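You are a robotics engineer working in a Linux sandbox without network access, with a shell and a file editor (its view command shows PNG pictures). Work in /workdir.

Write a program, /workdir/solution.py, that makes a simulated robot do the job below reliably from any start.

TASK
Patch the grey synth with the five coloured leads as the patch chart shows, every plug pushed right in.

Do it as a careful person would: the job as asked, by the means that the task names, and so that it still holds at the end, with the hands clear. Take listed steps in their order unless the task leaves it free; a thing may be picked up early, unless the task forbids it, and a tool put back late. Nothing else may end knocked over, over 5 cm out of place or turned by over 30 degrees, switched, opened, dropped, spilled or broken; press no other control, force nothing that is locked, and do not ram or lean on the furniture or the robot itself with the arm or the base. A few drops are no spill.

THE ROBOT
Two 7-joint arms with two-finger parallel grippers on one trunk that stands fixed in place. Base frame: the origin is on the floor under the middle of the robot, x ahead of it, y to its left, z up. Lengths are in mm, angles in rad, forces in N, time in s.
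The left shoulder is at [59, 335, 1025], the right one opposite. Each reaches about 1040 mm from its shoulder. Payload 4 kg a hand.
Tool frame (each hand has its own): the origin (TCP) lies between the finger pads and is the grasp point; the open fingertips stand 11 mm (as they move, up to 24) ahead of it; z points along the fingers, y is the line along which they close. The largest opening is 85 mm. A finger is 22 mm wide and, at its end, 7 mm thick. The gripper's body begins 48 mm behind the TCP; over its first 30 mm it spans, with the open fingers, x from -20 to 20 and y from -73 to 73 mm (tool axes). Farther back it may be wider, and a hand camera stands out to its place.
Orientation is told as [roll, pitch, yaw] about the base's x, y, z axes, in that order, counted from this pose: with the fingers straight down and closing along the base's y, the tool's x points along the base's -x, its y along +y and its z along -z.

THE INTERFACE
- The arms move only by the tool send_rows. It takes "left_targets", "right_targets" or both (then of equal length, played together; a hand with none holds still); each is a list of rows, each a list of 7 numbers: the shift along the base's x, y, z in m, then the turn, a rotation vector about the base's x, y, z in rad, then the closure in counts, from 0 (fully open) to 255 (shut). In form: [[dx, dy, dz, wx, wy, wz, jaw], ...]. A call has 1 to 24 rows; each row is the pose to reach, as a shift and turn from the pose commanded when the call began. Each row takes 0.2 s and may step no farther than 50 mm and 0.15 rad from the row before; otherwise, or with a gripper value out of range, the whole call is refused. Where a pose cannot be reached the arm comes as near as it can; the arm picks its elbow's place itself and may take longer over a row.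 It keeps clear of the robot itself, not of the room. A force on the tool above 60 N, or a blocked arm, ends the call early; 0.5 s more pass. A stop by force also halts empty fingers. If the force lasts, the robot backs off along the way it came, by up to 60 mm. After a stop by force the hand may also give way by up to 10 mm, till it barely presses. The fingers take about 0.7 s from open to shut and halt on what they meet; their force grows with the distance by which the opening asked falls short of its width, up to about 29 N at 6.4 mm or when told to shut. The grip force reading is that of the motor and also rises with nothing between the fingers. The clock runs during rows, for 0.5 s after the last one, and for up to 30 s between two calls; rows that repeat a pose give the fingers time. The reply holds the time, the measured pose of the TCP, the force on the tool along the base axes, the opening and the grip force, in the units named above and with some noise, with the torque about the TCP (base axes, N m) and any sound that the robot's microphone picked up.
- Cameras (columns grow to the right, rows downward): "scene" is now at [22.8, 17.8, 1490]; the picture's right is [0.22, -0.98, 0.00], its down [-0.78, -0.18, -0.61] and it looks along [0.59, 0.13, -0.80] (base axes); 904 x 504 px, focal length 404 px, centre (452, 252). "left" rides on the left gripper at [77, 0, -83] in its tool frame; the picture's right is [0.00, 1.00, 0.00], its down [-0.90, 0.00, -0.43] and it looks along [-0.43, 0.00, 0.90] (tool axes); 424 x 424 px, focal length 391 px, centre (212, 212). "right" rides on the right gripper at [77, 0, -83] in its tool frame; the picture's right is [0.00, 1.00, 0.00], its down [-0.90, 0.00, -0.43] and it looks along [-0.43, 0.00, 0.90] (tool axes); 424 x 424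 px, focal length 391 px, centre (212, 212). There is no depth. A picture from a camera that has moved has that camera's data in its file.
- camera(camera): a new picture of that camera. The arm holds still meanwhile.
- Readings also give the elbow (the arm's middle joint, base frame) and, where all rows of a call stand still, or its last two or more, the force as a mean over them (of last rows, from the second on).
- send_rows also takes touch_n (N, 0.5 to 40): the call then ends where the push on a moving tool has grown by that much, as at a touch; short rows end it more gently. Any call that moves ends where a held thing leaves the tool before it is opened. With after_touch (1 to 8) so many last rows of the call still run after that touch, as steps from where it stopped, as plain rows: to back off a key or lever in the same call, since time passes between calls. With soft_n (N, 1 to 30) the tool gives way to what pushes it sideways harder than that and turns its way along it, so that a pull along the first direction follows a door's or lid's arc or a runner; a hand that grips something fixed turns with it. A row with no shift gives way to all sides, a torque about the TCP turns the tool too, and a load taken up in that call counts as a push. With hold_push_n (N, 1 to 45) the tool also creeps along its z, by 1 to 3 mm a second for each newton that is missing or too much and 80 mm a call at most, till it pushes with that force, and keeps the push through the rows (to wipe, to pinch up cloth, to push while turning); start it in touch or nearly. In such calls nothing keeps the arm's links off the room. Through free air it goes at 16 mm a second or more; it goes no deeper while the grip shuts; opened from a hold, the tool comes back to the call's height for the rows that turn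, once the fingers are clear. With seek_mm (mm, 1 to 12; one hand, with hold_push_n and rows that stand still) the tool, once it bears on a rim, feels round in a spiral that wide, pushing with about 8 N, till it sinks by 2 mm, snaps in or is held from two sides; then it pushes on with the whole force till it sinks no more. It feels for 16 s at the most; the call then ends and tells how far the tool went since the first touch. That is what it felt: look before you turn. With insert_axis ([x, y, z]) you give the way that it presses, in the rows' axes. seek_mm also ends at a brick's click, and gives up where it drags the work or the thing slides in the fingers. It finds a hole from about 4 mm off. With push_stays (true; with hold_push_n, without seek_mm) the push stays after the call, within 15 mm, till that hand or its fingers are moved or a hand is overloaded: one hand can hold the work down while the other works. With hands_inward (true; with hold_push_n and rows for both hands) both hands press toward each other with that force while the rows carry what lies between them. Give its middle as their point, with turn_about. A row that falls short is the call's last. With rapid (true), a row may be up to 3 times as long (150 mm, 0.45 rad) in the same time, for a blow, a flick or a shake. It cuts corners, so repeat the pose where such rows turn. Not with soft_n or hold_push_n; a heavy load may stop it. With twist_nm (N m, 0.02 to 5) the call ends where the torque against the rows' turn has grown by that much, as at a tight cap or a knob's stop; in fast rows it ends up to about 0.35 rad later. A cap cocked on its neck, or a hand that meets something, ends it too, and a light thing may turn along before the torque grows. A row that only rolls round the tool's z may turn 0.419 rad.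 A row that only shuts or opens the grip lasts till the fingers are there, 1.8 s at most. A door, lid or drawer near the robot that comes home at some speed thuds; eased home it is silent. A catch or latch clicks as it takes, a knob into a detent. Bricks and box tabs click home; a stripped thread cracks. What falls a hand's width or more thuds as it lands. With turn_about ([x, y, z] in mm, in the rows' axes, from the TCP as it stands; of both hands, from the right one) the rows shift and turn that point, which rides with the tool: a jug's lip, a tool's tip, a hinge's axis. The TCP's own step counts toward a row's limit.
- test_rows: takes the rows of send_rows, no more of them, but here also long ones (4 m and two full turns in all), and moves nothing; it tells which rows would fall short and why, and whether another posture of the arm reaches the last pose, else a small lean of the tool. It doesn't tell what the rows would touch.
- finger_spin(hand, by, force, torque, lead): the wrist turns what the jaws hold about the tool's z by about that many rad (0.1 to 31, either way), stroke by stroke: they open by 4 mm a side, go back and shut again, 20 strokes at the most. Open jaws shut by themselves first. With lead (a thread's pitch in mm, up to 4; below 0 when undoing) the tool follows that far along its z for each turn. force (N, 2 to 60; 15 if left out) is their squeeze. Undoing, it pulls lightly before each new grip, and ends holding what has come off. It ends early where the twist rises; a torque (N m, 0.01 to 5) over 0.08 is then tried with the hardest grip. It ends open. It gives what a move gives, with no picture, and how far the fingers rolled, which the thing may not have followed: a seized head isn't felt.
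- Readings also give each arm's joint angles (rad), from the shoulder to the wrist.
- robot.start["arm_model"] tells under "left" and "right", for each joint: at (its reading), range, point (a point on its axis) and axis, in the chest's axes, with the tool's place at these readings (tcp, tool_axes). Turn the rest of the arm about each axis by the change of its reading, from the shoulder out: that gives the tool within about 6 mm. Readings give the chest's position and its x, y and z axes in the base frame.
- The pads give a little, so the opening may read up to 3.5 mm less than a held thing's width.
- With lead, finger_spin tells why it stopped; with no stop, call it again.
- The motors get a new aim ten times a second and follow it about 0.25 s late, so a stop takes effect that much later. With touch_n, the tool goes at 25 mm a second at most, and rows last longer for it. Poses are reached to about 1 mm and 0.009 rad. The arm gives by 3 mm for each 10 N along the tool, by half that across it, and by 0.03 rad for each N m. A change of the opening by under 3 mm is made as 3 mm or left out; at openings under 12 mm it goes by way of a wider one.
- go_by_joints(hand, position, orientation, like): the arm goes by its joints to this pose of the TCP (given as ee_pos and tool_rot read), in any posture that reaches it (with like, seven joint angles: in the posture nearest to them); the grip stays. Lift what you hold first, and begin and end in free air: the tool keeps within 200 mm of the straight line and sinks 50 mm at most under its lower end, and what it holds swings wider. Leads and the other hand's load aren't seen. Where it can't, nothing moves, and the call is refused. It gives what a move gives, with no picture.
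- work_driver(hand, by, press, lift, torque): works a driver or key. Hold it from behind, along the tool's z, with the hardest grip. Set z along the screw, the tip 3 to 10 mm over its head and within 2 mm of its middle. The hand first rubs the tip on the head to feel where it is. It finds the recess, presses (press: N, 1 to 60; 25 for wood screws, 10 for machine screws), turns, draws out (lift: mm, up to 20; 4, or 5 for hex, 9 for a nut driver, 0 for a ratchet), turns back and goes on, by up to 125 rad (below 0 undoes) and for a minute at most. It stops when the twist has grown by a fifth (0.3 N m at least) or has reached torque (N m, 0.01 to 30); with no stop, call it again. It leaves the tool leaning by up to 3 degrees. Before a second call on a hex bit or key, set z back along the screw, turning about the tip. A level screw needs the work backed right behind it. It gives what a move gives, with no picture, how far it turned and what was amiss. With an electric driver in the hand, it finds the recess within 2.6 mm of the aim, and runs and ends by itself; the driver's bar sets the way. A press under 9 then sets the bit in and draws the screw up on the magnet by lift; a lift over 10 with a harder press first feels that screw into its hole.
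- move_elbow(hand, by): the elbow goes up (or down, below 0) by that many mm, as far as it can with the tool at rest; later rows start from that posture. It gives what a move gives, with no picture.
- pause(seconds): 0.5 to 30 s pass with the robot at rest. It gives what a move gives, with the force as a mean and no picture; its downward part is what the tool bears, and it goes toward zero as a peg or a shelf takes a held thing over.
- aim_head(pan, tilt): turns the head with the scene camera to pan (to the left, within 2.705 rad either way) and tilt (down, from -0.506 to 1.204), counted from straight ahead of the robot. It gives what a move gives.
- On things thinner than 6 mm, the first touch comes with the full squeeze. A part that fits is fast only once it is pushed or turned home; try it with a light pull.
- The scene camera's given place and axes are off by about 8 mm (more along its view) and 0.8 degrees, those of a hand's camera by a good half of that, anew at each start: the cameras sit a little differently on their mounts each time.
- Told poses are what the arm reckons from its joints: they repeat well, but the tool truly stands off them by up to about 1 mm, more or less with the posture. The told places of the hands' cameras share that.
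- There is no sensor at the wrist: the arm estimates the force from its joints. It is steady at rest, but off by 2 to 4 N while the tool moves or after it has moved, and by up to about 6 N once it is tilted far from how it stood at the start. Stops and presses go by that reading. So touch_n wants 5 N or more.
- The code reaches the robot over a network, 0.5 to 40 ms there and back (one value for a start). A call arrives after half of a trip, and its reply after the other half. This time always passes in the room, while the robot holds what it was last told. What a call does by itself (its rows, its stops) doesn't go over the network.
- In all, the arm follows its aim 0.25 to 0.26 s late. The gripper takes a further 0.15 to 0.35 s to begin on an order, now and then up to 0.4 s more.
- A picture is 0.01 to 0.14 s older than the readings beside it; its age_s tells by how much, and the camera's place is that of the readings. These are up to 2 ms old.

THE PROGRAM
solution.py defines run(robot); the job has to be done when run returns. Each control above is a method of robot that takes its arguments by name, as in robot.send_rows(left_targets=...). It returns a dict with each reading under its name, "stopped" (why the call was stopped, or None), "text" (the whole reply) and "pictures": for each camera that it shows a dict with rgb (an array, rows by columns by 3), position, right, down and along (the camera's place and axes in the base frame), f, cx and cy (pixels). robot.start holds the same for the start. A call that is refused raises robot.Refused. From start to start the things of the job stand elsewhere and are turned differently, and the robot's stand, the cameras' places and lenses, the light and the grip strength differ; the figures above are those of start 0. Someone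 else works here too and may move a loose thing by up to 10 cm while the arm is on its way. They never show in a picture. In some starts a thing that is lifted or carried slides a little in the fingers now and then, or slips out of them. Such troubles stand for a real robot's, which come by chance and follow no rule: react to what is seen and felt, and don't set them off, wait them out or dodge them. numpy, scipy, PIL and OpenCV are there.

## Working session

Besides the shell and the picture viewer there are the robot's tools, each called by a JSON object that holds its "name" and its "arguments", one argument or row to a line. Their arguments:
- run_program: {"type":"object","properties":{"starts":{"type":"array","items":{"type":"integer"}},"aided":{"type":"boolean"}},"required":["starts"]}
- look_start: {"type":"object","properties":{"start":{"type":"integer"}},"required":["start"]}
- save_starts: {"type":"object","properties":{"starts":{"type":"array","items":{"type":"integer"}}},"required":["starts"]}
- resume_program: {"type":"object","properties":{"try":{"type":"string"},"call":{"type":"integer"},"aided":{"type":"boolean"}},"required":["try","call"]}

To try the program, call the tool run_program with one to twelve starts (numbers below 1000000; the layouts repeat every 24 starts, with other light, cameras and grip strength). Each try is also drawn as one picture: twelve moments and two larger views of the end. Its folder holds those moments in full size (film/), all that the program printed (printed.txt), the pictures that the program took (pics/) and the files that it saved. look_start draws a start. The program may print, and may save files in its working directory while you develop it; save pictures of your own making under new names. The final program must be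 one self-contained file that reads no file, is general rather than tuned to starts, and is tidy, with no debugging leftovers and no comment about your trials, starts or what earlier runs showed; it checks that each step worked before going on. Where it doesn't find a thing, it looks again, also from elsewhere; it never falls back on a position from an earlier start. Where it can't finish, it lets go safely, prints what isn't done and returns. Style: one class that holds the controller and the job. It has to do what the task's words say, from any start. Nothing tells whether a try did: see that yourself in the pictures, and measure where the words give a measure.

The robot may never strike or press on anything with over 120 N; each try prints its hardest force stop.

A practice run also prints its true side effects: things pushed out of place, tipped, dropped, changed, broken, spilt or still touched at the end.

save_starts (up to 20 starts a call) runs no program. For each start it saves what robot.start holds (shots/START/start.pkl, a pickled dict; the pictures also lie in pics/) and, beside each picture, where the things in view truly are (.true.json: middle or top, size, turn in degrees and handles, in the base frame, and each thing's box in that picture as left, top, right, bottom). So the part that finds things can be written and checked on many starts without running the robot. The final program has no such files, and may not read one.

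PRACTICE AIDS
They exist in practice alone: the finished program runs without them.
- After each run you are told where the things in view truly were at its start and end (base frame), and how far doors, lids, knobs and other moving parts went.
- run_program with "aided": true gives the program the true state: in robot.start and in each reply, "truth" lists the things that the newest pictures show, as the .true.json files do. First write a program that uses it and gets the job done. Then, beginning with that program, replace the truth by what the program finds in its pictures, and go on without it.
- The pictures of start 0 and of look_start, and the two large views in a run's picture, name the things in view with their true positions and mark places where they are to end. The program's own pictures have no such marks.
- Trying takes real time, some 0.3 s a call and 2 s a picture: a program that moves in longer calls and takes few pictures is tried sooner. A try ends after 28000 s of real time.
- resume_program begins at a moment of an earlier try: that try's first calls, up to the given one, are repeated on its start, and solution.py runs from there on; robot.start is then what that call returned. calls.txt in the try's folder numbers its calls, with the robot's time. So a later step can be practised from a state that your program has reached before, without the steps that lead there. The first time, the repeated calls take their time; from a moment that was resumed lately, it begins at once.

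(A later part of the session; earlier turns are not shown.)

```bash
cd /workdir; wc -l src/*.py; cat mk.sh; cat mkc.sh; diff -r src src_065
```

```text
  282 src/a_head.py
  196 src/b_move.py
  242 src/c_see.py
   99 src/d_map.py
  234 src/e_plan.py
  361 src/f_act.py
   55 src/z_dbg.py
 1469 total
cd /workdir
python3 - "$1" <<'PY'
import glob,re,sys
final=sys.argv[1]=='final'
parts=[open(f).read().strip('\n') for f in sorted(glob.glob('src/[a-y]_*.py'))]
s='\n\n'.join(parts)+'\n'
if final: s=re.sub(r'(?m)^ *self\.note\(.*\n','',s)
else: s+=open('src/z_dbg.py').read()
open('solution.py','w').write(s)
PY
python3 -m pyflakes solution.py 2>/dev/null; python3 -c "import solution"
# builds the clean file as cand.py and leaves solution.py alone
cd /workdir; cp solution.py /tmp/keep.py; sh mk.sh final; cp solution.py cand.py; cp /tmp/keep.py solution.py
diff -r src/a_head.py src_065/a_head.py
40d39
< LEAST_BEND = 0.3                  # a wrist that is straighter may flip over
diff -r src/b_move.py src_065/b_move.py
16c16
<         self.heed(self.robot.send_rows(left_targets=[[*map(float, row), self.jaw] for row in rows], **options))
---
>         self.state = self.robot.send_rows(left_targets=[[*map(float, row), self.jaw] for row in rows], **options)
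18,21d17
< 
<     def heed(self, reply):
<         """Takes in the reply to a move. If the arm has touched something, the wall is taken to be nearer."""
<         self.state = reply
23,25d18
<         if 'leant on' in reply['text']:
<             print('The arm has touched something.')
<             self.wall -= 10
109,111c102,103
<         """Whether each posture has a margin. Where the present one has none, a little more may be lacking."""
<         present = self.margins(self.posture())[0]
<         return self.margins(postures) > min(np.clip(present - 4, -8, 0), present - 0.2)
---
>         """Whether each posture has a margin, or at least about as much as the present one."""
>         return self.margins(postures) > min(self.margins(self.posture())[0] - 4, 0)
122,126d113
<     def wrist_bend(self, pose):
<         """By how much the hand is bent down from the forearm at a pose, with the elbow up."""
<         posture = self.foresee(HOME_POSTURE[None], tool_frames([HOME, pose]))[-1, 0]
<         return posture[5] * np.cos(posture[4])
< 
147,148c134,135
<             self.heed(self.robot.go_by_joints(hand='left', position=pose[:3].tolist(), orientation=turn.tolist(),
<                                               like=posture.tolist()))
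---
>             self.state = self.robot.go_by_joints(hand='left', position=pose[:3].tolist(), orientation=turn.tolist(),
>                                                  like=posture.tolist())
diff -r src/f_act.py src_065/f_act.py
56,57c56
<         spare = max(self.wrist_bend(shifted(low, -tip_in(GRIPS[0]))) - LEAST_BEND, 0)
<         dipped = np.r_[low[:5], min(max(low[5], HANG_TILT), low[5] + spare)]
---
>         dipped = np.r_[low[:5], max(low[5], HANG_TILT)]
76,80c75
<         way, trail = self.way_to(jack, self.pose(hold.tip), landing), []
<         while way and self.carry(way[0], point=hold.tip):
<             trail.append((self.pose(), *self.posture()))
<             del way[0]
<         if not way and self.insert(hold, jack):
---
>         if self.carry(*self.way_to(jack, self.pose(hold.tip), landing), point=hold.tip) and self.insert(hold, jack):
83,84c78,79
<         elif self.state['left_grip_width'] > PLUG_RADIUS:
<             self.put_back(start, hold.tip, trail)
---
>         else:
>             self.put_back(start, hold.tip)
86,99c81,89
<     def put_back(self, start, tip, trail):
<         """Lowers the plug in the hand to a pose of its tip on the table.
< 
<         Until the arm can go straight there, it goes back along the trail of poses and postures by which it came.
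<         """
<         while True:
<             here = self.pose(tip)
<             over = [raised(pose, max(here[2] - TABLE, CARRY_HEIGHT)) for pose in (here, start)]
<             way = over * bool(np.linalg.norm(here[:2] - start[:2]) > 15) + [start + np.r_[20 * UP, 0, 0, 0]]
<             if not trail or self.ease(self.posture(), tool_frames([here, *way], tip))[0] > 10:
<                 break
<             self.note('   RETRACE', len(trail))
<             self.swing(*trail.pop())
<         self.travel(*way, point=tip, step=15)
---
>     def put_back(self, start, tip):
>         """Lowers the plug, if it is still in the hand, to a pose of its tip on the table."""
>         here = self.pose(tip)
>         if self.state['left_grip_width'] < PLUG_RADIUS:
>             return
>         over = [raised(pose, max(here[2] - TABLE, CARRY_HEIGHT)) for pose in (here, start)]
>         if np.linalg.norm(here[:2] - start[:2]) > 15:
>             self.travel(*over, point=tip, step=15)
>         self.travel(start + np.r_[20 * UP, 0, 0, 0], point=tip, step=15)
```

```bash
cd /workdir; rm -rf src_070; cp -r src src_070; sh mk.sh final; cp solution.py final_070.py; awk 'length>120' solution.py; wc solution.py; sed -n 1,480p solution.py
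```

```text
 1387  9520 77045 solution.py
"""Patches the synth as its chart shows, one plug at a time, with the left hand.

Lengths are in mm, angles in rad. A hand pose is [x, y, z, yaw, roll, tilt]: the camera side of the
hand faces the heading yaw, the fingers point ahead by tilt, and the hand leans to its right by roll.
Places at the synth are (u, d, h): right of the panel's middle, in front of it and over the table.
"""
from functools import cache
from itertools import permutations
from types import SimpleNamespace

import cv2
import numpy as np
from scipy import ndimage
from scipy.optimize import least_squares
from scipy.spatial import KDTree
from scipy.spatial.transform import Rotation

TABLE = 730.0
UP = np.array([0.0, 0.0, 1.0])

# The hand, in its tool frame.
TCP = np.zeros(3)
LENS = np.array([77.0, 0.0, -83.0])
FINGER_REACH, FINGER_HALF_WIDTH = 23.5, 11.0
FINGERTIP = np.array([0.0, 0.0, FINGER_REACH])
OPEN, FOR_PLUG, FOR_CORD, SHUT = 0, 196, 214, 255
# Cross-sections (z, x from, x to, half-width in y) of the nearly shut hand and wrist, and of the camera.
HAND_SECTIONS = ((23, -11, 11, 18), (0, -13, 13, 25), (-26, -16, 16, 41), (-62, -16, 16, 64), (-90, -36, 36, 46),
                 (-140, -42, 42, 42), (-160, -48, 80, 50), (-360, -48, 48, 55))
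CAMERA_SECTIONS = ((-72, 55, 102, 24), (-115, 55, 112, 24))
# Ways to take a plug, the best first: the hand's tilt, and how far ahead of the plug's middle the fingers reach.
GRIPS = ((0.26, 9.0), (0.26, 4.0), (0.39, 5.0), (0.52, 6.0))
CORD_GRIPS = ((0.0, 11.0), (0.26, 16.0))
LEAN = np.radians(30)

# The left arm: how near and far its wrist can be from the shoulder, and the room that its elbow needs.
SHOULDER, WRIST = np.array([59.0, 335.0, 1025.0]), np.array([0.0, 0.0, -309.0])
WRIST_RANGE, ELBOW_RADIUS, HEAD_ROOM = (260.0, 712.0), 75.0, 170.0
AMPLE, MM_A_RAD = 65.0, 200.0     # a posture's margin that is enough, and what a joint's angle counts for in it
LEAST_BEND = 0.3                  # a wrist that is straighter may flip over
SWING_LIMIT = 190.0               # if the tool would stray farther, the robot takes a way of its own
HOME, HOME_POSTURE = np.array([520.0, 200.0, 1010.0, 0.0, 0.0, 0.15]), np.array([0.3, 0.3, 0.0, 1.7, 0.0, 1.0, -0.3])
PARKED = np.array([360.0, 340.0, 1120.0, 0.0, 0.0, 0.0])      # clear of the work and of the head camera's view

# The synth. Jacks 0 to 6 are the upper row and 7 to 13 the lower one, each from the left.
SYNTH_HALF_WIDTH, SYNTH_DEPTH, SYNTH_HEIGHT = 158.0, 99.0, 100.0
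JACK_PITCH = 38.0
JACKS = np.array([(-123.5 + JACK_PITCH * (k + row / 2), 0, 72.5 - 35 * row) for row in (0, 1) for k in range(7)])

# How unsure the panel's x, y and yaw and the hand camera's seat are: at first, and once they have been measured.
UNKNOWN, SHIFTED = np.array([20, 20, 0.1] + [8] * 3 + [0.016] * 3), np.array([4, 4, 0.01] + [0] * 6)

# The chart draws the panel enlarged on a leaning card, its upper jacks at this height.
CHART_SCALE, CHART_LEAN, CHART_HEIGHT = 1.3, np.radians(30), 125.0

# A plug, along its axis from its middle.
PIN_TIP, BARREL_FRONT, BARREL_BACK, BOOT_END = 27.0, 13.0, -17.0, -27.0
PLUG_RADIUS, CORD_RADIUS, PIN_LENGTH = 6.0, 1.45, PIN_TIP - BARREL_FRONT

# A lead that is held by one plug: the height at which it hangs free, and where the tip of the other one then is.
HANG_HEIGHT, HANG_TILT = 360.0, 0.5
HANGS_BEHIND, HANGS_BELOW = 85.0, 315.0
LEASH = 225.0           # how far from the cord's end at a jack its other end may be laid

CRUISE_HEIGHT = 180.0   # over any loop that stands up from the panel
CARRY_HEIGHT, TOW_HEIGHT = 95.0, 18.0
SHORTEST_LEG = 40.0     # how near to a plug's middle its cord can be pinched
TOW_LIMIT = 320.0       # the least x to which a cord is towed
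SNAG_FORCE = 8.0
PUSH_FORCE = 24.0       # more would shift the synth
ROCK = 0.07             # by how much the hand tilts to and fro while it pushes
SAG = 1.2               # how far the pin's tip dips under a light push
# Where the pin feels for a jack (right, up), and the dips that a plug may have in the fingers.
PROBES = sorted(((1.8 * column, 2.0 * row + column % 2) for column in range(-2, 3) for row in range(-4, 4)),
                key=lambda offset: np.hypot(1.5 * offset[0], offset[1] - 0.3))[:27]
DIPS = (0.0, 0.13, -0.1, 0.26)
ROOM = 18.0             # free space that the fingers need beside a plug's axis
ROUNDS = 60
# Where the table is mapped from: how far to either side, in front of the panel and up.
SURVEYS = ((190, 90, 370), (270, 190, 370), (260, 10, 330), (110, 130, 280))

# Hue, its tolerance and the saturation of the coloured leads.
HUES = {'red': (2, 14, 0.66), 'yellow': (46, 11, 0.72), 'green': (130, 35, 0.44), 'blue': (219, 20, 0.60)}
COLOURS = (*HUES, 'white')


def ahead(yaw):
    """The level unit vector with that heading."""
    return np.array([np.cos(yaw), np.sin(yaw), 0.0])


def hand_axes(yaw, roll, tilt):
    """The tool's axes, as columns."""
    return Rotation.from_euler('ZXY', [yaw, roll, -tilt]).as_matrix() * [1, -1, -1]


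def nearest_turn(angle, reference):
    """The same direction as angle, within half a turn of reference."""
    return reference + (angle - reference + np.pi) % (2 * np.pi) - np.pi


def shifted(pose, point):
    """A hand's pose, told for another point of its tool frame."""
    return np.r_[pose[:3] + hand_axes(*pose[3:]) @ point, pose[3:]]


def raised(pose, height):
    """A pose, lifted to that height over the table if it is lower."""
    return np.r_[pose[:2], max(pose[2], TABLE + height), pose[3:]]


def tool_frames(poses, point=TCP, step=45.0):
    """The tool's places and axes, a row apart, that take a point of it through the poses."""
    poses = np.array(poses, float)
    path = [poses[0]]
    for stop in poses[1:]:
        turn = np.abs(stop[3:] - path[-1][3:]).sum()
        way = np.linalg.norm(stop[:3] - path[-1][:3]) + turn * np.linalg.norm(point)
        path += list(np.linspace(path[-1], stop, 2 + int(max(way / step, turn / 0.14)))[1:])
    return [(pose[:3] - hand_axes(*pose[3:]) @ point, hand_axes(*pose[3:])) for pose in path]


def grid(*ranges):
    """All combinations of the given values, one to a row."""
    return np.stack(np.meshgrid(*ranges, indexing='ij'), -1).reshape(-1, len(ranges)).astype(float)


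def batches(rows, size=10000):
    return np.array_split(rows, 1 + len(rows) // size)


def span(half, step):
    return np.arange(-half, half + step / 2, step)


def placed(points, poses):
    """Points (ahead, left, ...) of a thing at each of its poses (x, y, yaw): poses by points by coordinates."""
    points, poses = np.asarray(points, float), np.atleast_2d(poses)
    cos, sin = np.cos(poses[:, 2:3]), np.sin(poses[:, 2:3])
    result = np.repeat(points[None], len(poses), 0)
    result[..., 0] = poses[:, 0:1] + cos * points[:, 0] - sin * points[:, 1]
    result[..., 1] = poses[:, 1:2] + sin * points[:, 0] + cos * points[:, 1]
    return result


def relative(points, pose):
    """How far ahead and to the left of a pose (x, y, yaw) the points are."""
    return placed(points[:, :2] - pose[:2], [0, 0, -pose[2]])[0].T


def polyline(*corners, step=4.0):
    """Points along the straight lines from corner to corner."""
    return np.concatenate([np.linspace(a, b, 2 + int(np.linalg.norm(np.subtract(b, a)) / step))
                           for a, b in zip(corners, corners[1:])])


def heading(offsets):
    return np.arctan2(offsets[..., 1], offsets[..., 0])


def risk(room, doubt):
    """The chance that the fingers find too little room, where so much is expected."""
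    return 1 / (1 + np.exp((room - ROOM) / doubt))


def cheapest(options):
    """Of some pairs of a cost and a choice, the one that costs least."""
    return min(options, key=lambda option: option[0], default=(np.inf, None))


def unit(vector):
    return vector / np.linalg.norm(vector)


def hand_outline():
    """Points along the edges of the hand, in its tool frame."""
    return np.concatenate([polyline(*[(section[x], y * section[3], section[0]) for section in sections], step=12)
                           for sections in (HAND_SECTIONS, CAMERA_SECTIONS) for x in (1, 2) for y in (-1, 0, 1)])


@cache
def lean_for(jack, filled):
    """The roll with which the hand passes the plugs in the filled jacks round a jack; None if there is none."""
    u, _, h = (JACKS[list(filled - {jack})] - JACKS[jack]).T
    z, _, _, half_width = np.transpose(HAND_SECTIONS)
    for lean in (0, LEAN, -LEAN):
        aside, up = u * np.cos(lean) - h * np.sin(lean), u * np.sin(lean) + h * np.cos(lean)
        if (np.abs(aside) > PLUG_RADIUS + np.interp(up, FINGER_REACH - 2 - z, half_width, left=-np.inf)).all():
            return lean
    return None


def swivel(postures):
    """How far the upper arm is turned about itself; beyond a quarter turn the elbow goes behind the shoulder."""
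    return np.abs(postures[..., [0, 2]]).max(-1)


def camera_pose(x, y, z, yaw, tilt):
    """The hand's pose that has its camera at a place."""
    return shifted(np.array([x, y, z, yaw, 0, tilt]), -LENS)


def table_grasp(pose, tilt, front):
    """The hand's pose with its fingertips just over the table, reaching to front ahead of a pose (x, y, yaw)."""
    low = FINGER_REACH * np.cos(tilt) + FINGER_HALF_WIDTH * np.sin(tilt)
    fore = FINGER_REACH * np.sin(tilt) + FINGER_HALF_WIDTH * np.cos(tilt)
    yaw = nearest_turn(pose[2], heading(pose[:2] - SHOULDER[:2]) + 0.25)
    return np.r_[np.r_[pose[:2], TABLE + low + 0.8] + ahead(yaw) * (front - fore), yaw, 0, tilt]


def held(pose, grasp):
    """A plug at a pose (x, y, yaw) on the table as a grasp holds it: its tip in the tool frame and the hand's tilt."""
    tip = np.r_[pose[:2], TABLE + PLUG_RADIUS] + PIN_TIP * ahead(grasp[3])
    return SimpleNamespace(tip=(tip - grasp[:3]) @ hand_axes(*grasp[3:]) * [1, 0, 1], tilt=grasp[5])


def tip_in(grip):
    """Where in the tool frame a grip holds the tip of a plug."""
    return held(np.zeros(3), table_grasp(np.zeros(3), *grip)).tip


def drawn(places, *radii):
    """Where the chart draws places on the panel (ahead, left, height); with radii, circles of points round them."""
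    offsets = [radius * ahead(angle)[[0, 2, 1]] for radius in radii for angle in np.arange(8) * np.pi / 4]
    u, _, h = np.concatenate([places + offset for offset in offsets or [0]]).T
    down = CHART_SCALE * (JACKS[0, 2] - h)
    return np.c_[-down * np.sin(CHART_LEAN), -CHART_SCALE * u, CHART_HEIGHT - down * np.cos(CHART_LEAN)]


def sample(image, pixels):
    """The image's values at pixels (..., column and row); zero outside it."""
    return ndimage.map_coordinates(image, np.moveaxis(pixels[..., ::-1], -1, 0), order=1)


def tints(rgb):
    """For each coloured lead, how well each pixel fits its colour, from 0 to 1; then hue and saturation."""
    hue, saturation, value = cv2.split(cv2.cvtColor(rgb / np.float32(255), cv2.COLOR_RGB2HSV))
    saturation = saturation * value / (value + 0.05)
    fits = {}
    for colour, (middle, tolerance, full) in HUES.items():
        off = np.abs((hue - middle + 180) % 360 - 180)
        fits[colour] = np.clip((saturation / full - 0.2) / 0.65, 0, 1) * np.clip(3 - 2.5 * off / tolerance, 0, 1)
    return fits, hue, saturation


def bright_strips(light, tinted, known):
    """How much each pixel of a map looks like part of a bright thing that is no wider than a plug, from 0 to 1."""
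    light = cv2.GaussianBlur(light, (0, 0), 0.8)
    usual = ndimage.percentile_filter(np.where(known, light, np.median(light[known]))[2::5, 2::5], 70, 11)
    bare = np.where(cv2.dilate(tinted, np.ones((5, 5))) < 0.4, light, cv2.resize(usual, light.shape[::-1]))
    ground = cv2.morphologyEx(np.where(known, bare, np.float32(255)), cv2.MORPH_OPEN,
                              cv2.getStructuringElement(cv2.MORPH_ELLIPSE, (17, 17)))
    return np.clip((light / (ground + 1) - 1.14) / 0.26, 0, 1)


class Patcher:
    """Finds the synth, reads its chart, and patches it lead by lead."""

    def __init__(self, robot):
        self.robot = robot
        self.state = robot.start
        self.jaw = OPEN
        self.yaw = 0.0                              # the hand's last yaw, which tells which way round it has turned
        self.mount = np.zeros(6)                    # how the hand camera truly sits: shift and turn in its own axes
        self.panel = None                           # x, y and yaw of the foot of the panel's middle
        self.chart = None                           # x, y and yaw of the drawing on the chart
        self.patch = {}                             # colour: its two jacks
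        self.filled = {}                            # jack: colour
        self.proud = []                             # the jacks whose plugs stood out when last looked at
        self.checked = True                         # whether the synth and its plugs are known to be as noted
        self.popped = False                         # whether a plug was heard coming out since they were looked at
        self.wall = SHOULDER[1] + 120               # the y of the wall on the left; taken as close till it is seen
        self.edge = None                            # the x of the table's front edge
        self.offsets = [SAG / 2 * UP]               # from jacks as seen to where the pin was best aimed
        self.shortfalls = [0.0]                     # how far over each grasp on the table the hand came to rest
        self.map = None
        self.attempts = []                          # (colour, place) of each plug or cord that has been tried for
        self.drapes = []                            # (colour, place) from which each lead has been let down
        self.setbacks = dict.fromkeys(COLOURS, 0)   # how often each lead had to be laid out or was not found
        self.presses = [0] * len(JACKS)             # how often the plug in each jack has been pressed again
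        self.outline = hand_outline()

    # ------------------------------------------------------------------ moving

    def tool(self, hand='left'):
        """The measured place and axes of a tool."""
        turn = Rotation.from_euler('xyz', self.state[hand + '_tool_rot']).as_matrix()
        return np.array(self.state[hand + '_ee_pos'], float), turn * [-1, 1, -1]

    def pose(self, point=TCP):
        """The left hand's pose, told for a point of its tool frame."""
        place, axes = self.tool()
        yaw, roll, pitch = Rotation.from_matrix(axes * [1, -1, -1]).as_euler('ZXY')
        return np.r_[place + axes @ point, nearest_turn(yaw, self.yaw), roll, -pitch]

    def send(self, rows, **options):
        """Sends rows of a shift and a turn to the left hand, which keeps its grip."""
        self.heed(self.robot.send_rows(left_targets=[[*map(float, row), self.jaw] for row in rows], **options))
        self.yaw = self.pose()[3]

    def heed(self, reply):
        """Takes in the reply to a move. If the arm has touched something, the wall is taken to be nearer."""
        self.state = reply
        self.popped |= self.heard('pop')
        if 'leant on' in reply['text']:
            print('The arm has touched something.')
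            self.wall -= 10

    def heard(self, sound):
        return any(line.startswith('heard') and sound in line for line in self.state['text'].splitlines())

    def travel(self, *stops, point=TCP, step=45.0, rest=1, **options):
        """Takes a point of the tool through the poses given. Tells whether it arrived."""
        frames = tool_frames([self.pose(point), *stops], point, step)
        frames += frames[-1:] * rest
        while len(frames) > 1:
            if len(self.safe_part(frames[:21])) < len(frames[:21]):
                self.shift_elbow(frames[:21])
            (place, axes), *following = self.safe_part(frames[:21])
            if not following:
                return False
            self.send([np.r_[(p - place) / 1000, Rotation.from_matrix(a @ axes.T).as_rotvec()] for p, a in following],
                      **options)
            if self.state['stopped'] or np.linalg.norm(self.tool()[0] - following[-1][0]) > 12:
                return False
            frames = frames[len(following):]
        miss = self.pose(point) - stops[-1]
        return np.linalg.norm(miss[:3]) < 4 and np.linalg.norm(miss[3:]) < 0.04

    def settle(self, pose, point=TCP):
        """Takes out what little is left between the measured pose and the one wanted. Tells whether it is little."""
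        for _ in range(2):
            miss = self.pose(point) - pose
            if np.linalg.norm(miss[:3]) > 3:
                return False
            if np.linalg.norm(miss[:3]) > 0.4 or np.linalg.norm(miss[3:]) > 0.006:
                self.travel(pose, point=point, step=5)
        return np.linalg.norm((self.pose(point) - pose)[:3]) < 2.5

    def nudge(self, shift, step=2.5, rest=2):
        """Shifts the commanded pose, which differs from the measured one while the hand pushes."""
        count = 1 + int(np.linalg.norm(shift) / step)
        self.send([np.r_[np.asarray(shift) * min(k / count, 1) / 1000, 0, 0, 0] for k in range(1, count + rest + 1)])

    def set_jaw(self, jaw):
        """Moves the fingers and gives their opening."""
        self.jaw = jaw
        self.send([np.zeros(6)] * 2)
        return self.state['left_grip_width']

    def force(self):
        return np.array(self.state['left_wrist_force'], float)

    def posture(self):
        return np.array([self.state['left_joint angles']], float)

    def arm(self, postures):
        """For each row of joint angles: the joints' places, how they move the tool, and the tool's place and axes."""
        model = self.robot.start['arm_model']['left']
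        turn = np.tile(np.transpose(self.state['chest axes']), (len(postures), 1, 1))
        shift, joints, spins = self.state['chest position'], [], []
        for point, axis, angles in zip(model['point'], model['axis'], (postures - model['at']).T):
            joints.append(turn @ point + shift)
            spins.append(turn @ axis)
            turn = Rotation.from_rotvec(spins[-1] * angles[:, None]).as_matrix() @ turn
            shift = joints[-1] - turn @ point
        joints, spins, tcp = np.stack(joints, 1), np.stack(spins, 1), turn @ model['tcp'] + shift
        effects = np.concatenate([np.cross(spins, tcp[:, None] - joints) / 1000, spins], 2)
        return joints, effects, tcp, turn @ np.transpose(model['tool_axes'])

    def foresee(self, postures, frames):
        """What becomes of each posture at each of the tool frames, which the arm follows by the least joint motion."""
        course = []
        for place, axes in frames:
            for _ in range(2):
                _, effects, tcp, tool = self.arm(postures)
                miss = np.c_[(place - tcp) / 1000, Rotation.from_matrix(axes @ tool.transpose(0, 2, 1)).as_rotvec()]
                damped = effects.transpose(0, 2, 1) @ effects + 2e-4 * np.eye(6)
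                postures = postures + (effects @ np.linalg.solve(damped, miss[..., None]))[..., 0]
            course.append(postures)
        return np.array(course)

    def margins(self, postures):
        """How far each posture keeps the elbow from the wall and the head, and the joints from their ends."""
        low, high = np.transpose(self.robot.start['arm_model']['left']['range'])
        x, y, _ = self.arm(postures.reshape(-1, 7))[0][:, 3].T.reshape(3, *postures.shape[:-1])
        return np.minimum.reduce([self.wall - ELBOW_RADIUS - y, np.hypot(x, y) - HEAD_ROOM,
                                  MM_A_RAD * np.minimum(postures - low, high - postures).min(-1)])

    def safe(self, postures):
        """Whether each posture has a margin. Where the present one has none, a little more may be lacking."""
        present = self.margins(self.posture())[0]
        return self.margins(postures) > min(np.clip(present - 4, -8, 0), present - 0.2)

    def safe_part(self, frames):
        """The first tool frames, as far as the arm keeps its margins."""
        return frames[:1 + np.cumprod(self.safe(self.foresee(self.posture(), frames[1:]))).sum()]

    def ease(self, postures, frames):
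        """The least margin of each posture along the frames; also from a straight wrist, where it would flip."""
        course = self.foresee(postures, frames)
        return np.minimum(self.margins(course), MM_A_RAD * np.abs(course[..., 5])).min(0)

    def wrist_bend(self, pose):
        """By how much the hand is bent down from the forearm at a pose, with the elbow up."""
        posture = self.foresee(HOME_POSTURE[None], tool_frames([HOME, pose]))[-1, 0]
        return posture[5] * np.cos(posture[4])

    def better_postures(self, least, pose, *then):
        """The postures at a pose that the arm can swing to, with more ease for the poses to follow; the best first."""
        guesses = HOME_POSTURE + np.outer(span(1.8, 0.15), [0.7, 0, 1, 0, -0.3, 0, 0])
        postures = self.foresee(guesses, tool_frames([HOME] * 3 + [pose] * 3))[-1]
        flipped = postures * [1, 1, 1, 1, 1, -1, 1] + np.pi * np.array([0, 0, 0, 0, 1, 0, 1])
        postures = nearest_turn(np.r_[postures, flipped], 0)
        swings = np.linspace(self.posture(), postures, 12)[1:]
        _, _, places, axes = self.arm(swings.reshape(-1, 7))
        hands = (places[:, None] + self.outline[::4] @ axes.transpose(0, 2, 1)).reshape(*swings.shape[:2], -1, 3)
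        strays = KDTree(polyline(self.tool()[0], pose[:3])).query(places)[0].reshape(swings.shape[:2])
        free = ((hands[..., 1] < self.wall - 4) & (hands[..., 2] > TABLE + CRUISE_HEIGHT - 60)).all((0, 2))
        free &= (self.safe(swings) & (strays < SWING_LIMIT)).all(0) & (swivel(postures) < np.pi / 2)
        scores = np.minimum(self.ease(postures, tool_frames([pose, *then])), AMPLE) - 4 * np.abs(postures[:, 4])
        return [postures[index] for index in np.argsort(-scores) if free[index] and scores[index] > least]

    def swing(self, pose, posture):
        """Takes the hand to a pose by the joints. Tells whether the robot would."""
        turn = Rotation.from_matrix(hand_axes(*pose[3:]) * [-1, 1, -1]).as_euler('xyz')
        try:
            self.heed(self.robot.go_by_joints(hand='left', position=pose[:3].tolist(), orientation=turn.tolist(),
                                              like=posture.tolist()))
        except self.robot.Refused:
            return False
        self.yaw = pose[3]
        return True

    def shift_elbow(self, frames):
        """With the tool at rest, moves the elbow in small steps to where it suits the tool frames to follow."""
        pose, idle = self.pose(), np.linalg.svd(self.arm(self.posture())[1][0])[0][:, -1]
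        options = []
        for step in (idle, -idle):
            way = self.posture()
            while len(way) < 10 and self.safe(way).all() and swivel(way[-1]) <= max(swivel(way[0]), np.pi / 2):
                options.append((3 * len(way) - min(self.ease(way[-1:], frames)[0], AMPLE), way[1:]))
                way = np.r_[way, self.foresee(way[-1:] + 0.25 * unit(step), frames[:1])[0]]
                step = way[-1] - way[-2]
        for posture in cheapest(options)[1]:
            if not self.swing(pose, posture):
                break

    def fly(self, pose, *then):
        """Takes the empty hand over the leads to a pose, if need be in a new posture that suits the poses to follow."""
        if self.pose()[2] < TABLE + CRUISE_HEIGHT - 10:
            self.travel(raised(self.pose(), CRUISE_HEIGHT), step=25)
        over = raised(pose, CRUISE_HEIGHT)
        as_it_is = self.ease(self.posture(), tool_frames([self.pose(), over, pose, *then]))[0]
        if as_it_is < AMPLE - 15:
            for posture in self.better_postures(as_it_is, over, pose, *then):
                if self.swing(over, posture):
                    break
        return self.travel(over, pose, rest=3)

    def clear_the_stage(self):
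        """Parks the right hand and takes the left one home, where its camera is on the far side.

        It goes by way of an upright upper arm, about which the shoulder can unwind without swinging the elbow out.
        """
        shift = (np.array([380, -400, 1120]) - self.tool('right')[0]) / 1000
        count = 1 + int(np.linalg.norm(shift) / 0.045)
        self.state = self.robot.send_rows(
            right_targets=[[*map(float, shift * k / count), 0, 0, 0, OPEN] for k in range(1, count + 1)])
        first, *_, last = self.posture()[0]
        upright = np.array([[first, 0, first - 0.4, np.pi / 2, 0, np.pi / 2, last]])
        _, _, (place,), (axes,) = self.arm(upright)
        self.swing(np.r_[place, heading(axes[:, 0]), 0, 0], *upright)
        self.swing(HOME, HOME_POSTURE)

    # ------------------------------------------------------------------ pictures

    def look(self, camera='left'):
        """A new picture, with its colour cast taken out."""
        picture = self.robot.camera(camera=camera)['pictures'][camera]
```

```bash
cd /workdir; sed -n 481,900p final_070.py
```

```text
        rgb = np.asarray(picture['rgb'], np.float32)
        grey = rgb.mean(2)
        neutral = (grey > 40) & (grey < 235) & (np.ptp(rgb, axis=2) < 0.25 * grey)
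        if neutral.sum() > 500:
            rgb = rgb / np.median(rgb[neutral] / grey[neutral][:, None], 0)
        return SimpleNamespace(
            rgb=cv2.GaussianBlur(rgb, (0, 0), 0.6), on_hand=camera == 'left', tool=self.tool(),
            place=np.array(picture['position'], float), f=picture['f'],
            axes=np.array([picture['right'], picture['down'], picture['along']], float).T,
            centre=np.array([picture['cx'], picture['cy']]) - 0.5)

    def look_from(self, *stations, then=()):
        """Pictures with the hand's camera at each station (x, y, z, yaw, tilt), ready for the poses to follow."""
        self.jaw, views = OPEN, []
        for station in stations:
            self.fly(camera_pose(*station), *then)
            views.append(self.look())
        return views

    def project(self, view, points):
        """The pixels (column, row) at which a view shows points."""
        seen = (points - view.place) @ view.axes
        if view.on_hand:
            seen = (seen - self.mount[:3]) @ Rotation.from_rotvec(self.mount[3:]).as_matrix()
        return view.centre + view.f * seen[..., :2] / np.maximum(seen[..., 2:], 1)

    # ------------------------------------------------------------------ the synth

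    def at(self, places):
        """Base coordinates of places (u, d, h)."""
        x, y, yaw = self.panel
        return [x, y, TABLE] + np.asarray(places, float) @ [ahead(yaw - np.pi / 2), -ahead(yaw), UP]

    def local(self, points):
        """The places (u, d, h) of points in base coordinates."""
        x, y, yaw = self.panel
        return (np.asarray(points, float) - [x, y, TABLE]) @ np.transpose([ahead(yaw - np.pi / 2), -ahead(yaw), UP])

    def best_pose(self, view, parts, poses):
        """The pose (x, y, yaw) at which a model fits a view best, refined from the best of those given; its score.

        Each part is a set of points (ahead, left, height), an image and the weight of its mean at these points.
        """
        for size in (1, 0.5, 0.25, 0):
            scores = np.concatenate([
                sum(weight * sample(image, self.project(view, placed(points + TABLE * UP, some))).mean(1)
                    for points, image, weight in parts)
                for some in batches(poses)])
            best = poses[np.argsort(-scores)[:300]]
            poses = np.unique((best[:, None] + size * grid(*[span(1, 1)] * 3) * [4, 2, 0.024]).reshape(-1, 3), axis=0)
        return best[0], scores.max()

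    def match_synth(self, view, poses):
        """Fits the synth to a view: a bluish box with brown cheeks, a pale band and two rows of dark jacks."""
        red, green, blue = cv2.split(view.rgb)
        warm, light = (red - blue) / (red + blue + 20), np.log((green + 5) / (np.median(green) + 5))
        brown = np.clip(warm / 0.2, 0, 1) * np.clip((red - green) / (red + green + 20) / 0.08, 0, 1)
        bluish = np.clip(-warm / 0.06, -1, 1)
        cheeks = np.r_[grid(np.linspace(5, 90, 7), (-153, 153), [100]), grid([-1], (-153, 153), np.linspace(10, 90, 7))]
        beside = np.r_[grid((15, 45, 80), (-140, 140), [97]), grid([0], (-140, 140), (20, 50, 80))]
        along = span(135, 45)
        upper, lower = np.r_[grid((8, 88), along, [97]), grid([0], along, [64])], grid([0], along, (12, 52))
        jacks = JACKS[:, [1, 0, 2]] * [1, -1, 1]
        return self.best_pose(view, (
            (cheeks, brown, 1), (beside, brown, -0.7), (upper, bluish, 0.4), (lower, bluish, -0.4),
            (jacks, light, -1.5), (np.r_[jacks + [0, 14, 0], jacks - [0, 14, 0]], light, 1.5)), poses)

    def read_discs(self, view, jacks):
        """Which of the jacks at those places have a disc of each colour on the chart; None if that isn't clear.

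        A white disc is hardly brighter than the paper, so it is told by the dark rim all round it.
        """
        about = (jacks + grid(span(6, 1.5), [0], span(3, 1.5))[:, None]).reshape(-1, 3)
        pixels = self.project(view, placed(drawn(about, 2.5, 5.5, 7, 8.5) + TABLE * UP, self.chart)[0])
        middle, *rim = pixels.reshape(4, 8, -1, len(jacks), 2)
        fits, _, saturation = tints(view.rgb)
        grey = view.rgb.mean(2)
        shares = {colour: sample(fit, middle).mean((0, 1)) for colour, fit in fits.items()}
        inner, rim = sample(grey, middle).mean(0) + 1, sample(grey, np.array(rim)).min(0)
        pale = (sample(saturation, middle).mean((0, 1)) < 0.15) & (inner.min(0) > 0.55 * inner.max(0))
        shares['white'] = pale * np.clip(4 - 4 * np.percentile(rim, 75, 0) / inner, 0, 1).max(0)
        patch = {}
        for colour, share in shares.items():
            upper, lower = rows = share.reshape(2, -1)
            second, first = np.sort(rows)[:, -2:].T
            if (first < 0.35).any() or (second > first / 2).any():
                return None
            patch[colour] = (int(upper.argmax()), int(lower.argmax()) + len(upper))
        in_view = ((middle > 0) & (middle < 2 * view.centre)).all()
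        return patch if in_view and len(set(sum(patch.values(), ()))) == 2 * len(patch) else None

    def read_chart(self, view):
        """Which jacks the chart's drawing of the panel joins by each colour; None if it doesn't read clearly.

        The jacks are evenly spaced, so the drawing may be one of them aside from where it fits best.
        """
        grey = view.rgb.mean(2)
        light = grey / cv2.medianBlur(np.clip(grey, 1, 255).astype(np.uint8), 41)
        marked = np.maximum.reduce([*tints(view.rgb)[0].values(), np.clip(2.2 - 2.5 * light, 0, 1)])
        bluish = np.clip((view.rgb[..., 2] - view.rgb[..., 0]) / (grey + 10) / 0.15, 0, 1) * (1 - marked)
        band, paper = grid((-138, -104, 124, 138), [0], (68, 82)), grid((-138, -124, 104, 140), [0], (30, 44))
        parts = ((drawn(JACKS, 2.5, 5.5), marked, 1), (drawn(JACKS + [JACK_PITCH / 2, 0, 0]), marked, -0.5),
                 (drawn(band), bluish, 0.4), (drawn(paper), bluish, -0.4))
        pose, score = self.best_pose(view, parts, grid(range(780, 1060, 8), range(-100, 480, 6), span(0.42, 0.06)))
        if score < 0.7:
            return None
        self.chart = pose
        readings = (self.read_discs(view, JACKS + [aside, 0, 0]) for aside in (0, -JACK_PITCH, JACK_PITCH))
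        return next(filter(None, readings), None)

    def find_patch(self, overview):
        """Reads the chart until two pictures agree."""
        self.chart = self.panel + [220, 0, 0]
        readings = [self.read_chart(overview)]
        for aside, back in ((0, 330), (-35, 350), (35, 350), (0, 300), (-140, 360), (140, 360), (0, 360)):
            station = (self.chart[0] - back, min(self.chart[1] + aside, self.wall - 120), TABLE + 430, 0, 1.05)
            patch = self.read_chart(*self.look_from(station))
            if patch and patch in readings:
                return patch
            readings.append(patch)
        raise RuntimeError('the chart could not be read')

    def find_edges(self, view):
        """The x of the bright table's front edge and the y of its left one, where the wall is."""
        def darkest_step(xs, ys, axis, inward):
            points = grid(xs, ys, [TABLE]).reshape(len(xs), len(ys), 3)
            inside, outside = (sample(light, self.project(view, points + way * np.array(inward))) for way in (1, -1))
            return np.median(inside - outside, 1 - axis).argmax()
        light = np.log(view.rgb.mean(2) + 5)
        xs, ys = np.arange(250, self.panel[0] - 150, 2), np.arange(self.panel[1] + 200, 700, 2)
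        front = xs[darkest_step(xs, self.panel[1] + span(220, 10), 0, (7, 0, 0))]
        return np.array([front, ys[darkest_step(front + np.arange(20, 400, 10), ys, 1, (0, -7, 0))]])

    def plugs_shown(self, view):
        """The filled jacks where a view shows the plug; white is too like the panel to be told."""
        fits, barrel = tints(view.rgb)[0], grid([0], (6, 14, 22), [0])
        return {jack for jack, colour in self.filled.items() if colour in fits
                and sample(fits[colour], self.project(view, self.at(JACKS[jack] + barrel))).mean() > 0.6}

    def sight_jacks(self, view, reach=4):
        """The pixel of each empty jack that shows within reach of where it is expected."""
        across, step = span(7 + reach, 0.25), 0.25
        patch = grid(across, [0], across)
        ring = np.clip((np.hypot(*np.meshgrid(span(7, step), span(7, step))) - 5.5) / 0.8 + 0.5, 0, 1)
        grey, found = view.rgb.mean(2), {}
        for jack in set(range(len(JACKS))) - self.plugs_shown(view):
            pixels = self.project(view, self.at(JACKS[jack] + patch))
            if pixels.min() < 0 or pixels.max() > len(grey) - 1:
                continue
            fit = cv2.matchTemplate(sample(grey, pixels).reshape(len(across), -1), ring.astype(np.float32),
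                                    cv2.TM_CCOEFF_NORMED)
            best = np.unravel_index(fit.argmax(), fit.shape)
            if fit.max() > 0.7 and 0 < min(best) and max(best) < len(fit) - 1:
                u, h = np.array(ndimage.center_of_mass(np.maximum(fit - fit.max() + 0.04, 0))) * step - reach
                found[jack] = self.project(view, self.at(JACKS[jack] + [u, 0, h]))
        return found

    def fit_panel(self, views, reach, doubts):
        """Fits the panel's pose and the camera's seat, which are unsure by the doubts, to the jacks in some views.

        Gives by how many pixels each sighted jack then misses.
        """
        def misses(change):
            self.panel, self.mount = np.split(before + change * doubts, [3])
            jacks = self.at(JACKS)
            return np.concatenate([self.project(view, jacks[jack]) - pixel for view, jack, pixel in sighted] + [change])
        before = np.r_[self.panel, self.mount]
        sighted = [(view, *sighting) for view in views for sighting in self.sight_jacks(view, reach).items()]
        fit = least_squares(misses, np.zeros(len(doubts)), loss='soft_l1')
        return np.hypot(*misses(fit.x)[:-len(doubts)].reshape(-1, 2).T)

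    def follow_panel(self, *views):
        """Takes up small shifts of the synth. Tells whether its jacks and plugs are still about where they were."""
        self.fit_panel(views, 7, SHIFTED)
        misses = self.fit_panel(views, 7, SHIFTED)
        plugs = sum(len(self.plugs_shown(view)) for view in views)
        return len(misses) + plugs > len(views) and np.mean(np.r_[misses, 0] < 2.5) > 0.6

    def panel_station(self, u, yaw):
        """A station from which the hand's camera sees a part of the panel as squarely as the arm allows."""
        stations = [(*self.at([u, d, 215]), yaw, tilt) for d, tilt in ((110, 0.78), (90, 0.67), (70, 0.55))]
        return next((station for station in stations if self.reaches(camera_pose(*station))), stations[-1])

    def measure_panel(self):
        """From a rough pose of the synth, measures its jacks with the hand's camera. Tells whether they showed."""
        enough = (len(JACKS) - len(self.filled)) / 3
        views = self.look_from((*self.at([0, 180, 420]), self.panel[2], 0.78))
        self.panel, _ = self.match_synth(views[0], self.panel + grid(span(64, 8), span(56, 4), span(0.16, 0.04)))
        if len(self.fit_panel(views, 6, SHIFTED)) < enough:
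            return False
        views += self.look_from(*[self.panel_station(u, self.panel[2] / 2 + turn)
                                  for u, turn in ((-70, 0), (0, -0.5), (0, 0.5), (70, 0))])
        self.fit_panel(views, 9, UNKNOWN)
        misses = self.fit_panel(views, 5, UNKNOWN)
        return (misses < 1.5).sum() > enough * len(views)

    def find_panel(self):
        """Finds the synth with the head camera, trying each likely place with the hand's. Gives the head's view."""
        for pan, hand_y in ((0.25, PARKED[1]), (0.05, PARKED[1]), (0.4, -100)):
            self.fly(np.r_[PARKED[0], hand_y, PARKED[2:]])
            self.state = self.robot.aim_head(pan=pan, tilt=0.85)
            overview, untried = self.look('scene'), grid(range(480, 880, 10), range(-200, 520, 5), span(0.7, 0.07))
            for _ in range(2):
                rough, score = self.match_synth(overview, untried)
                if score < 0.5:
                    break
                self.panel, untried = rough, untried[np.linalg.norm(untried[:, :2] - rough[:2], axis=1) > 60]
                self.edge, self.wall = corner = self.find_edges(overview)
                if self.measure_panel():
                    self.edge, self.wall = corner + (self.panel - rough)[:2]
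                    self.map = None
                    return overview
        raise RuntimeError('the synth was not found')

    def stands_out(self, view, jack):
        """How far the outline of the plug in a jack shows out from where it is when right in; zero if it is hidden."""
        middle, forward, step, reach = self.at(JACKS[jack] + [0, BARREL_FRONT, 0]), ahead(self.panel[2]), 0.25, 12
        side = np.cross(forward, middle - view.place)
        slant = (middle - view.place) @ forward / np.linalg.norm(side)
        along, across = np.meshgrid(span(26, step), span(9, step), indexing='ij')
        rim = slant * np.sqrt(np.maximum(PLUG_RADIUS ** 2 - across ** 2, 0))
        outline = (rim > 0) & (along < BARREL_FRONT + rim) & ((along > BARREL_BACK - rim) | (np.abs(across) < 3))
        places = grid(span(26 + reach, step), span(13, step)).reshape(-1, len(span(13, step)), 2)
        pixels = self.project(view, middle + places @ [forward, unit(side)])
        fits = {colour: sample(fit, pixels) for colour, fit in tints(view.rgb)[0].items()}
        light = np.log(sample(view.rgb.mean(2), pixels) + 5)
        own = fits.pop(self.filled[jack], (light - np.percentile(light, 35, 1, keepdims=True)) / 0.25)
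        patch = np.where(np.max([*fits.values()], 0) > 0.5, 0.6, np.clip(own, 0.5, 0.7))
        fit = cv2.matchTemplate(np.float32(patch), np.float32(outline), cv2.TM_CCOEFF_NORMED).max(1)
        return reach - step * fit.argmax() if fit.max() > 0.6 else 0.0

    # ------------------------------------------------------------------ the leads on the table

    def read_map(self, layer, points):
        """The values of one of the map's layers at points on the table."""
        return sample(layer, points[..., :2] - self.map.corner)

    def draw_map(self, view, fresh=0.0):
        """Enters a view in the map where no view has looked more steeply down, and in a cone fresh wide."""
        pixels = self.project(view, self.map.points).astype(np.float32)
        rows, columns = (np.indices(view.rgb.shape[:2]) - view.centre[::-1, None, None]) / view.f
        clear = np.uint8((rows < 0.09) | (np.abs(columns) < 0.3))
        hidden = [grid((-161, 161), (3, -102), (0, 102))]
        hidden += [JACKS[jack] + grid((-8, 8), (0, 42), (-8, 8)) for jack in self.filled]
        for box in hidden:
            cv2.fillConvexPoly(clear, cv2.convexHull(np.int32(self.project(view, self.at(box)).round())), 0)
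        seen = cv2.remap(clear, pixels, None, cv2.INTER_NEAREST) > 0
        rgb = cv2.remap(view.rgb, pixels, None, cv2.INTER_LINEAR, borderMode=cv2.BORDER_REPLICATE)
        layers, hue, saturation = tints(rgb)
        layers['white'] = np.clip(3 - 10 * saturation, 0, 1) * bright_strips(
            rgb.mean(2), np.maximum.reduce([*layers.values()]), seen & (self.map.points[..., 0] > self.edge + 12))
        tan = np.uint8((saturation > 0.3) & (np.abs(hue - 28) < 13) & seen & (self.map.points[..., 0] > self.edge + 25))
        layers['foreign'] = cv2.dilate(cv2.erode(tan, np.ones((7, 7))), np.ones((35, 35)))
        slant = np.linalg.norm(self.map.points[..., :2] - view.place[:2], axis=2) / (view.place[2] - TABLE)
        better = seen & (slant < np.maximum(self.map.slant, fresh))
        self.map.slant[better] = slant[better]
        for name, layer in layers.items():
            self.map.layers.setdefault(name, np.zeros(seen.shape, np.float32))[better] = layer[better]

    def survey(self, number):
        """Maps the table round the synth, a pixel to the mm. Tells whether the synth is where it was.

        The first of the surveys begins a new map; the others are drawn over it.
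        """
        if number == 0 or self.map is None:
            corner = np.round(self.panel[:2]) - [400, 450]
            x, y = np.meshgrid(np.arange(620) + corner[0], np.arange(900) + corner[1])
            self.map = SimpleNamespace(corner=corner, layers={}, slant=np.full(x.shape, np.inf),
                                       points=np.dstack([x, y, np.full(x.shape, TABLE + PLUG_RADIUS)]))
        self.map.slant += 10
        apart, out, height = SURVEYS[number]
        places = self.at([(-apart, out, height), (0, out + 30, height), (apart, out, height)])
        places[:, 1] = np.clip(places[:, 1], -150, self.wall - 110)
        views = self.look_from(*[(*place, 0, 0.52) for place in places[::1 if self.pose()[1] > self.panel[1] else -1]])
        for view in views:
            self.draw_map(view)
        return any(self.sight_jacks(view) or len(self.plugs_shown(view)) > 1 for view in views)

    def match_plug(self, colour, poses):
        """How well a plug of that colour fits the map at each pose (x, y, yaw)."""
        barrel = grid(np.linspace(-15.5, 11.5, 10), (-4.5, -2, 0, 2, 4.5))
        tail = grid(np.arange(-40, -18, 3), [0])
        sides = grid(np.linspace(-15, 11, 8), (-7.5, 7.5))
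        ends = np.r_[grid((14.5, 17, 21), (-4.5, -3, 3, 4.5)), grid((-19, -23, -27), (-6, 6))]
        return sum(weight * self.read_map(self.map.layers[colour], placed(points, poses)).mean(1)
                   for points, weight in ((barrel, 0.75), (tail, 0.25), (sides, -0.4), (ends, -0.6)))

    def loose_plugs(self, colour):
        """The plugs of that colour that the map shows on the table."""
        thick = cv2.blur(self.map.layers[colour], (9, 9)) > 0.7
        thick &= cv2.blur(self.map.layers[colour], (35, 35)) < 0.62
        spots = self.map.points[::2, ::2, :2][thick[::2, ::2]]
        if not len(spots):
            return []
        poses = np.array([(x, y, yaw) for x, y in spots for yaw in np.arange(0, 2 * np.pi, np.pi / 15)])
        scores = np.concatenate([self.match_plug(colour, some) for some in batches(poses)])
        plugs = []
        while len(plugs) < 2 - list(self.filled.values()).count(colour) and scores.max() > 0.35:
            pose = poses[scores.argmax()]
            for size in (1, 0.25):
                trials = pose + size * grid(span(3, 1), span(3, 1), span(0.16, 0.04))
                fits = self.match_plug(colour, trials)
                pose = trials[fits.argmax()]
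            along, aside = relative(poses, pose)
            scores[(np.abs(along) < 25) & (np.abs(aside) < 9)] = 0
            if fits.max() > 0.5:
                plugs.append(SimpleNamespace(colour=colour, pose=pose, score=fits.max()))
        return plugs

    def mapped_points(self, *colours):
        """The x and y of points on the leads named."""
        solid = False
        for colour in colours:
            mask = cv2.morphologyEx(np.uint8(self.map.layers[colour] > 0.45), cv2.MORPH_OPEN, np.ones((2, 2)))
            _, labels, stats, _ = cv2.connectedComponentsWithStats(mask)
            solid |= (mask > 0) & (stats[labels, cv2.CC_STAT_AREA] > 30)
        return self.map.points[::2, ::2, :2][(solid & (self.map.points[..., 0] > self.edge + 10))[::2, ::2]]

    def cord_pieces(self, colour):
        """Poses (x, y, yaw) on straight pieces of the cord of that colour, each in one of its two directions."""
        line, sides = grid(span(12, 3), [0]), grid(span(12, 4), (-4.5, 4.5))
        spots = self.mapped_points(colour)
        poses = np.array([(x, y, yaw) for x, y in spots for yaw in span(np.pi / 2, np.pi / 30)[1:]]).reshape(-1, 3)
        fits = sum(weight * self.read_map(self.map.layers[colour], placed(points, poses)).mean(1)
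                   for points, weight in ((line, 1), (sides, -1)))
        pieces = []
        while fits.max(initial=0) > 0.55:
            pieces.append(poses[fits.argmax()])
            fits[np.linalg.norm(poses[:, :2] - pieces[-1][:2], axis=1) < 7] = 0
        return pieces

    # ------------------------------------------------------------------ choosing what to do

    def reaches(self, pose, point=TCP):
        """Whether the arm can put a point of the tool at a pose, and keep off the wall."""
        axes = hand_axes(*pose[3:])
        place = pose[:3] - axes @ point
        return (WRIST_RANGE[0] < np.linalg.norm(place + axes @ WRIST - SHOULDER) < WRIST_RANGE[1]
                and (place + self.outline @ axes.T)[:, 1].max() < self.wall - 6)

    def collides(self, pose):
        """Whether a hand pose is out of reach or meets something."""
        points = pose[:3] + self.outline @ hand_axes(*pose[3:]).T
        u, d, h = self.local(points).T
        hit = (np.abs(u) < SYNTH_HALF_WIDTH + 4) & (d < 5) & (d > -SYNTH_DEPTH - 4) & (h < SYNTH_HEIGHT + 4)
        for jack in self.filled:
            hit |= (np.abs(u - JACKS[jack, 0]) < 12) & (d > 0) & (d < 42) & (h < JACKS[jack, 2] + 9)
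        hit |= (h < 85) & (self.read_map(self.map.layers['foreign'], points) > 0.5)
        return hit.any() or not self.reaches(pose)

    def grasp_for(self, pose, grips=GRIPS):
        """The first of the grips that the hand can take at a pose (x, y, yaw); None if it can take none."""
        return next((grasp for grip in grips if not self.collides(grasp := table_grasp(pose, *grip))), None)

    @staticmethod
    def clearance(pose, points, own=False, front=15):
        """The distance from the axis of a plug at that pose, up to front, to the nearest of the points on a lead."""
        along, aside = relative(points, pose)
        distance = np.hypot(along - np.clip(along, -10, front), aside)
        itself = (np.abs(aside) < 4) & (along > 10) & (along < PIN_TIP + 4)
        if own:
            itself |= (along < BARREL_FRONT + 4) & (np.abs(aside) < 9.5 + 0.6 * np.maximum(-20 - along, 0))
        return distance[~itself].min(initial=100)

    def room_at(self, plug, colours=COLOURS, front=15):
        """The clearance of a loose plug from the leads named."""
        return min(self.clearance(plug.pose, self.mapped_points(colour), colour == plug.colour, front)
                   for colour in colours)

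    def failures(self, colour, pose):
        """How often a lead has been tried for at that place."""
        return sum(other == colour and np.linalg.norm(place[:2] - pose[:2]) < 12 for other, place in self.attempts)

    def empty_jacks(self, colour):
        return [jack for jack in self.patch[colour] if jack not in self.filled]

    def on_table(self, u, d, turn=0.0):
        """The pose (x, y, yaw) at a place by the synth, turned to the left from facing it."""
        return np.r_[self.at([u, d, 0])[:2], self.panel[2] + turn]

    def facing(self, u, d, h, tilt=HANG_TILT):
        """The hand's pose at a place by the synth, facing it."""
        return np.r_[self.at([u, d, h]), self.panel[2], 0, tilt]

    def loop_shape(self, colour):
        """Points below a lead once it has both its plugs in."""
        left, right = np.sort(JACKS[list(self.patch[colour]), 0])
        middle, half = (left + right) / 2, max(16, 0.27 * (right - left))
        depth = 166 - 0.0015 * (right - left) ** 2
        corners = ((left, 0), (left, 45), (middle - half, depth - 35), (middle, depth),
                   (middle + half, depth - 35), (right, 45), (right, 0))
        return polyline(*[self.on_table(*corner)[:2] for corner in corners])

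    def unfit(self, colour, pose):
        """The cost of laying a plug at a pose (x, y, yaw), whatever other leads lie there."""
        if self.grasp_for(pose, GRIPS[:1]) is None or pose[0] < self.edge + 55:
            return 2.0
        unseen = not np.isfinite(self.read_map(self.map.slant, placed(grid((-20, 20), (-20, 20)), pose))).all()
        return 0.3 * unseen + 0.4 * self.failures(colour, pose) + max(0, abs(self.local([*pose[:2], 0])[0]) - 220) / 100

    def landings(self, colour, jack):
        """Ways to lay down a hanging lead's far plug as the other goes to a jack: its pose, the cost and the path."""
        home, across = JACKS[jack, 0], JACKS[sum(self.patch[colour]) - jack, 0] - JACKS[jack, 0]
        for side, apart, d in grid((-1, 1), range(110, 201, 15), range(130, 221, 30)):
            u = home + side * (apart + 24)
            over = d - HANGS_BEHIND
            path = [self.facing(u, over, HANG_HEIGHT), self.facing(u - side * 10, over, HANGS_BELOW - 12),
                    self.facing((u + home) / 2 - side * 10, (over + 50) / 2, HANGS_BELOW - 90)]
            pose = self.on_table(home + side * apart, d, -side * np.arctan2(apart, 180 - d))
            if np.hypot(apart + BOOT_END, d - 40) < LEASH and self.reaches(path[0], tip_in(GRIPS[0])):
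                kink = max(0, -side * across - 40) / 150      # a cord that is taken back across stays by the panel
                tried = sum(np.exp(-np.linalg.norm(place - path[0]) / 50)
                            for other, place in self.drapes if other == colour)
                yield pose, self.unfit(colour, pose) + kink + tried + (abs(apart - 170) + abs(d - 190)) / 600, path

    def grips_at(self, jack, filled):
        """The grips with which the arm can push a plug into a jack between the filled ones."""
        lean = lean_for(jack, frozenset(filled))
        place = self.at(JACKS[jack] - [0, PIN_LENGTH + 6, 0])
        return [grip for grip in GRIPS
```

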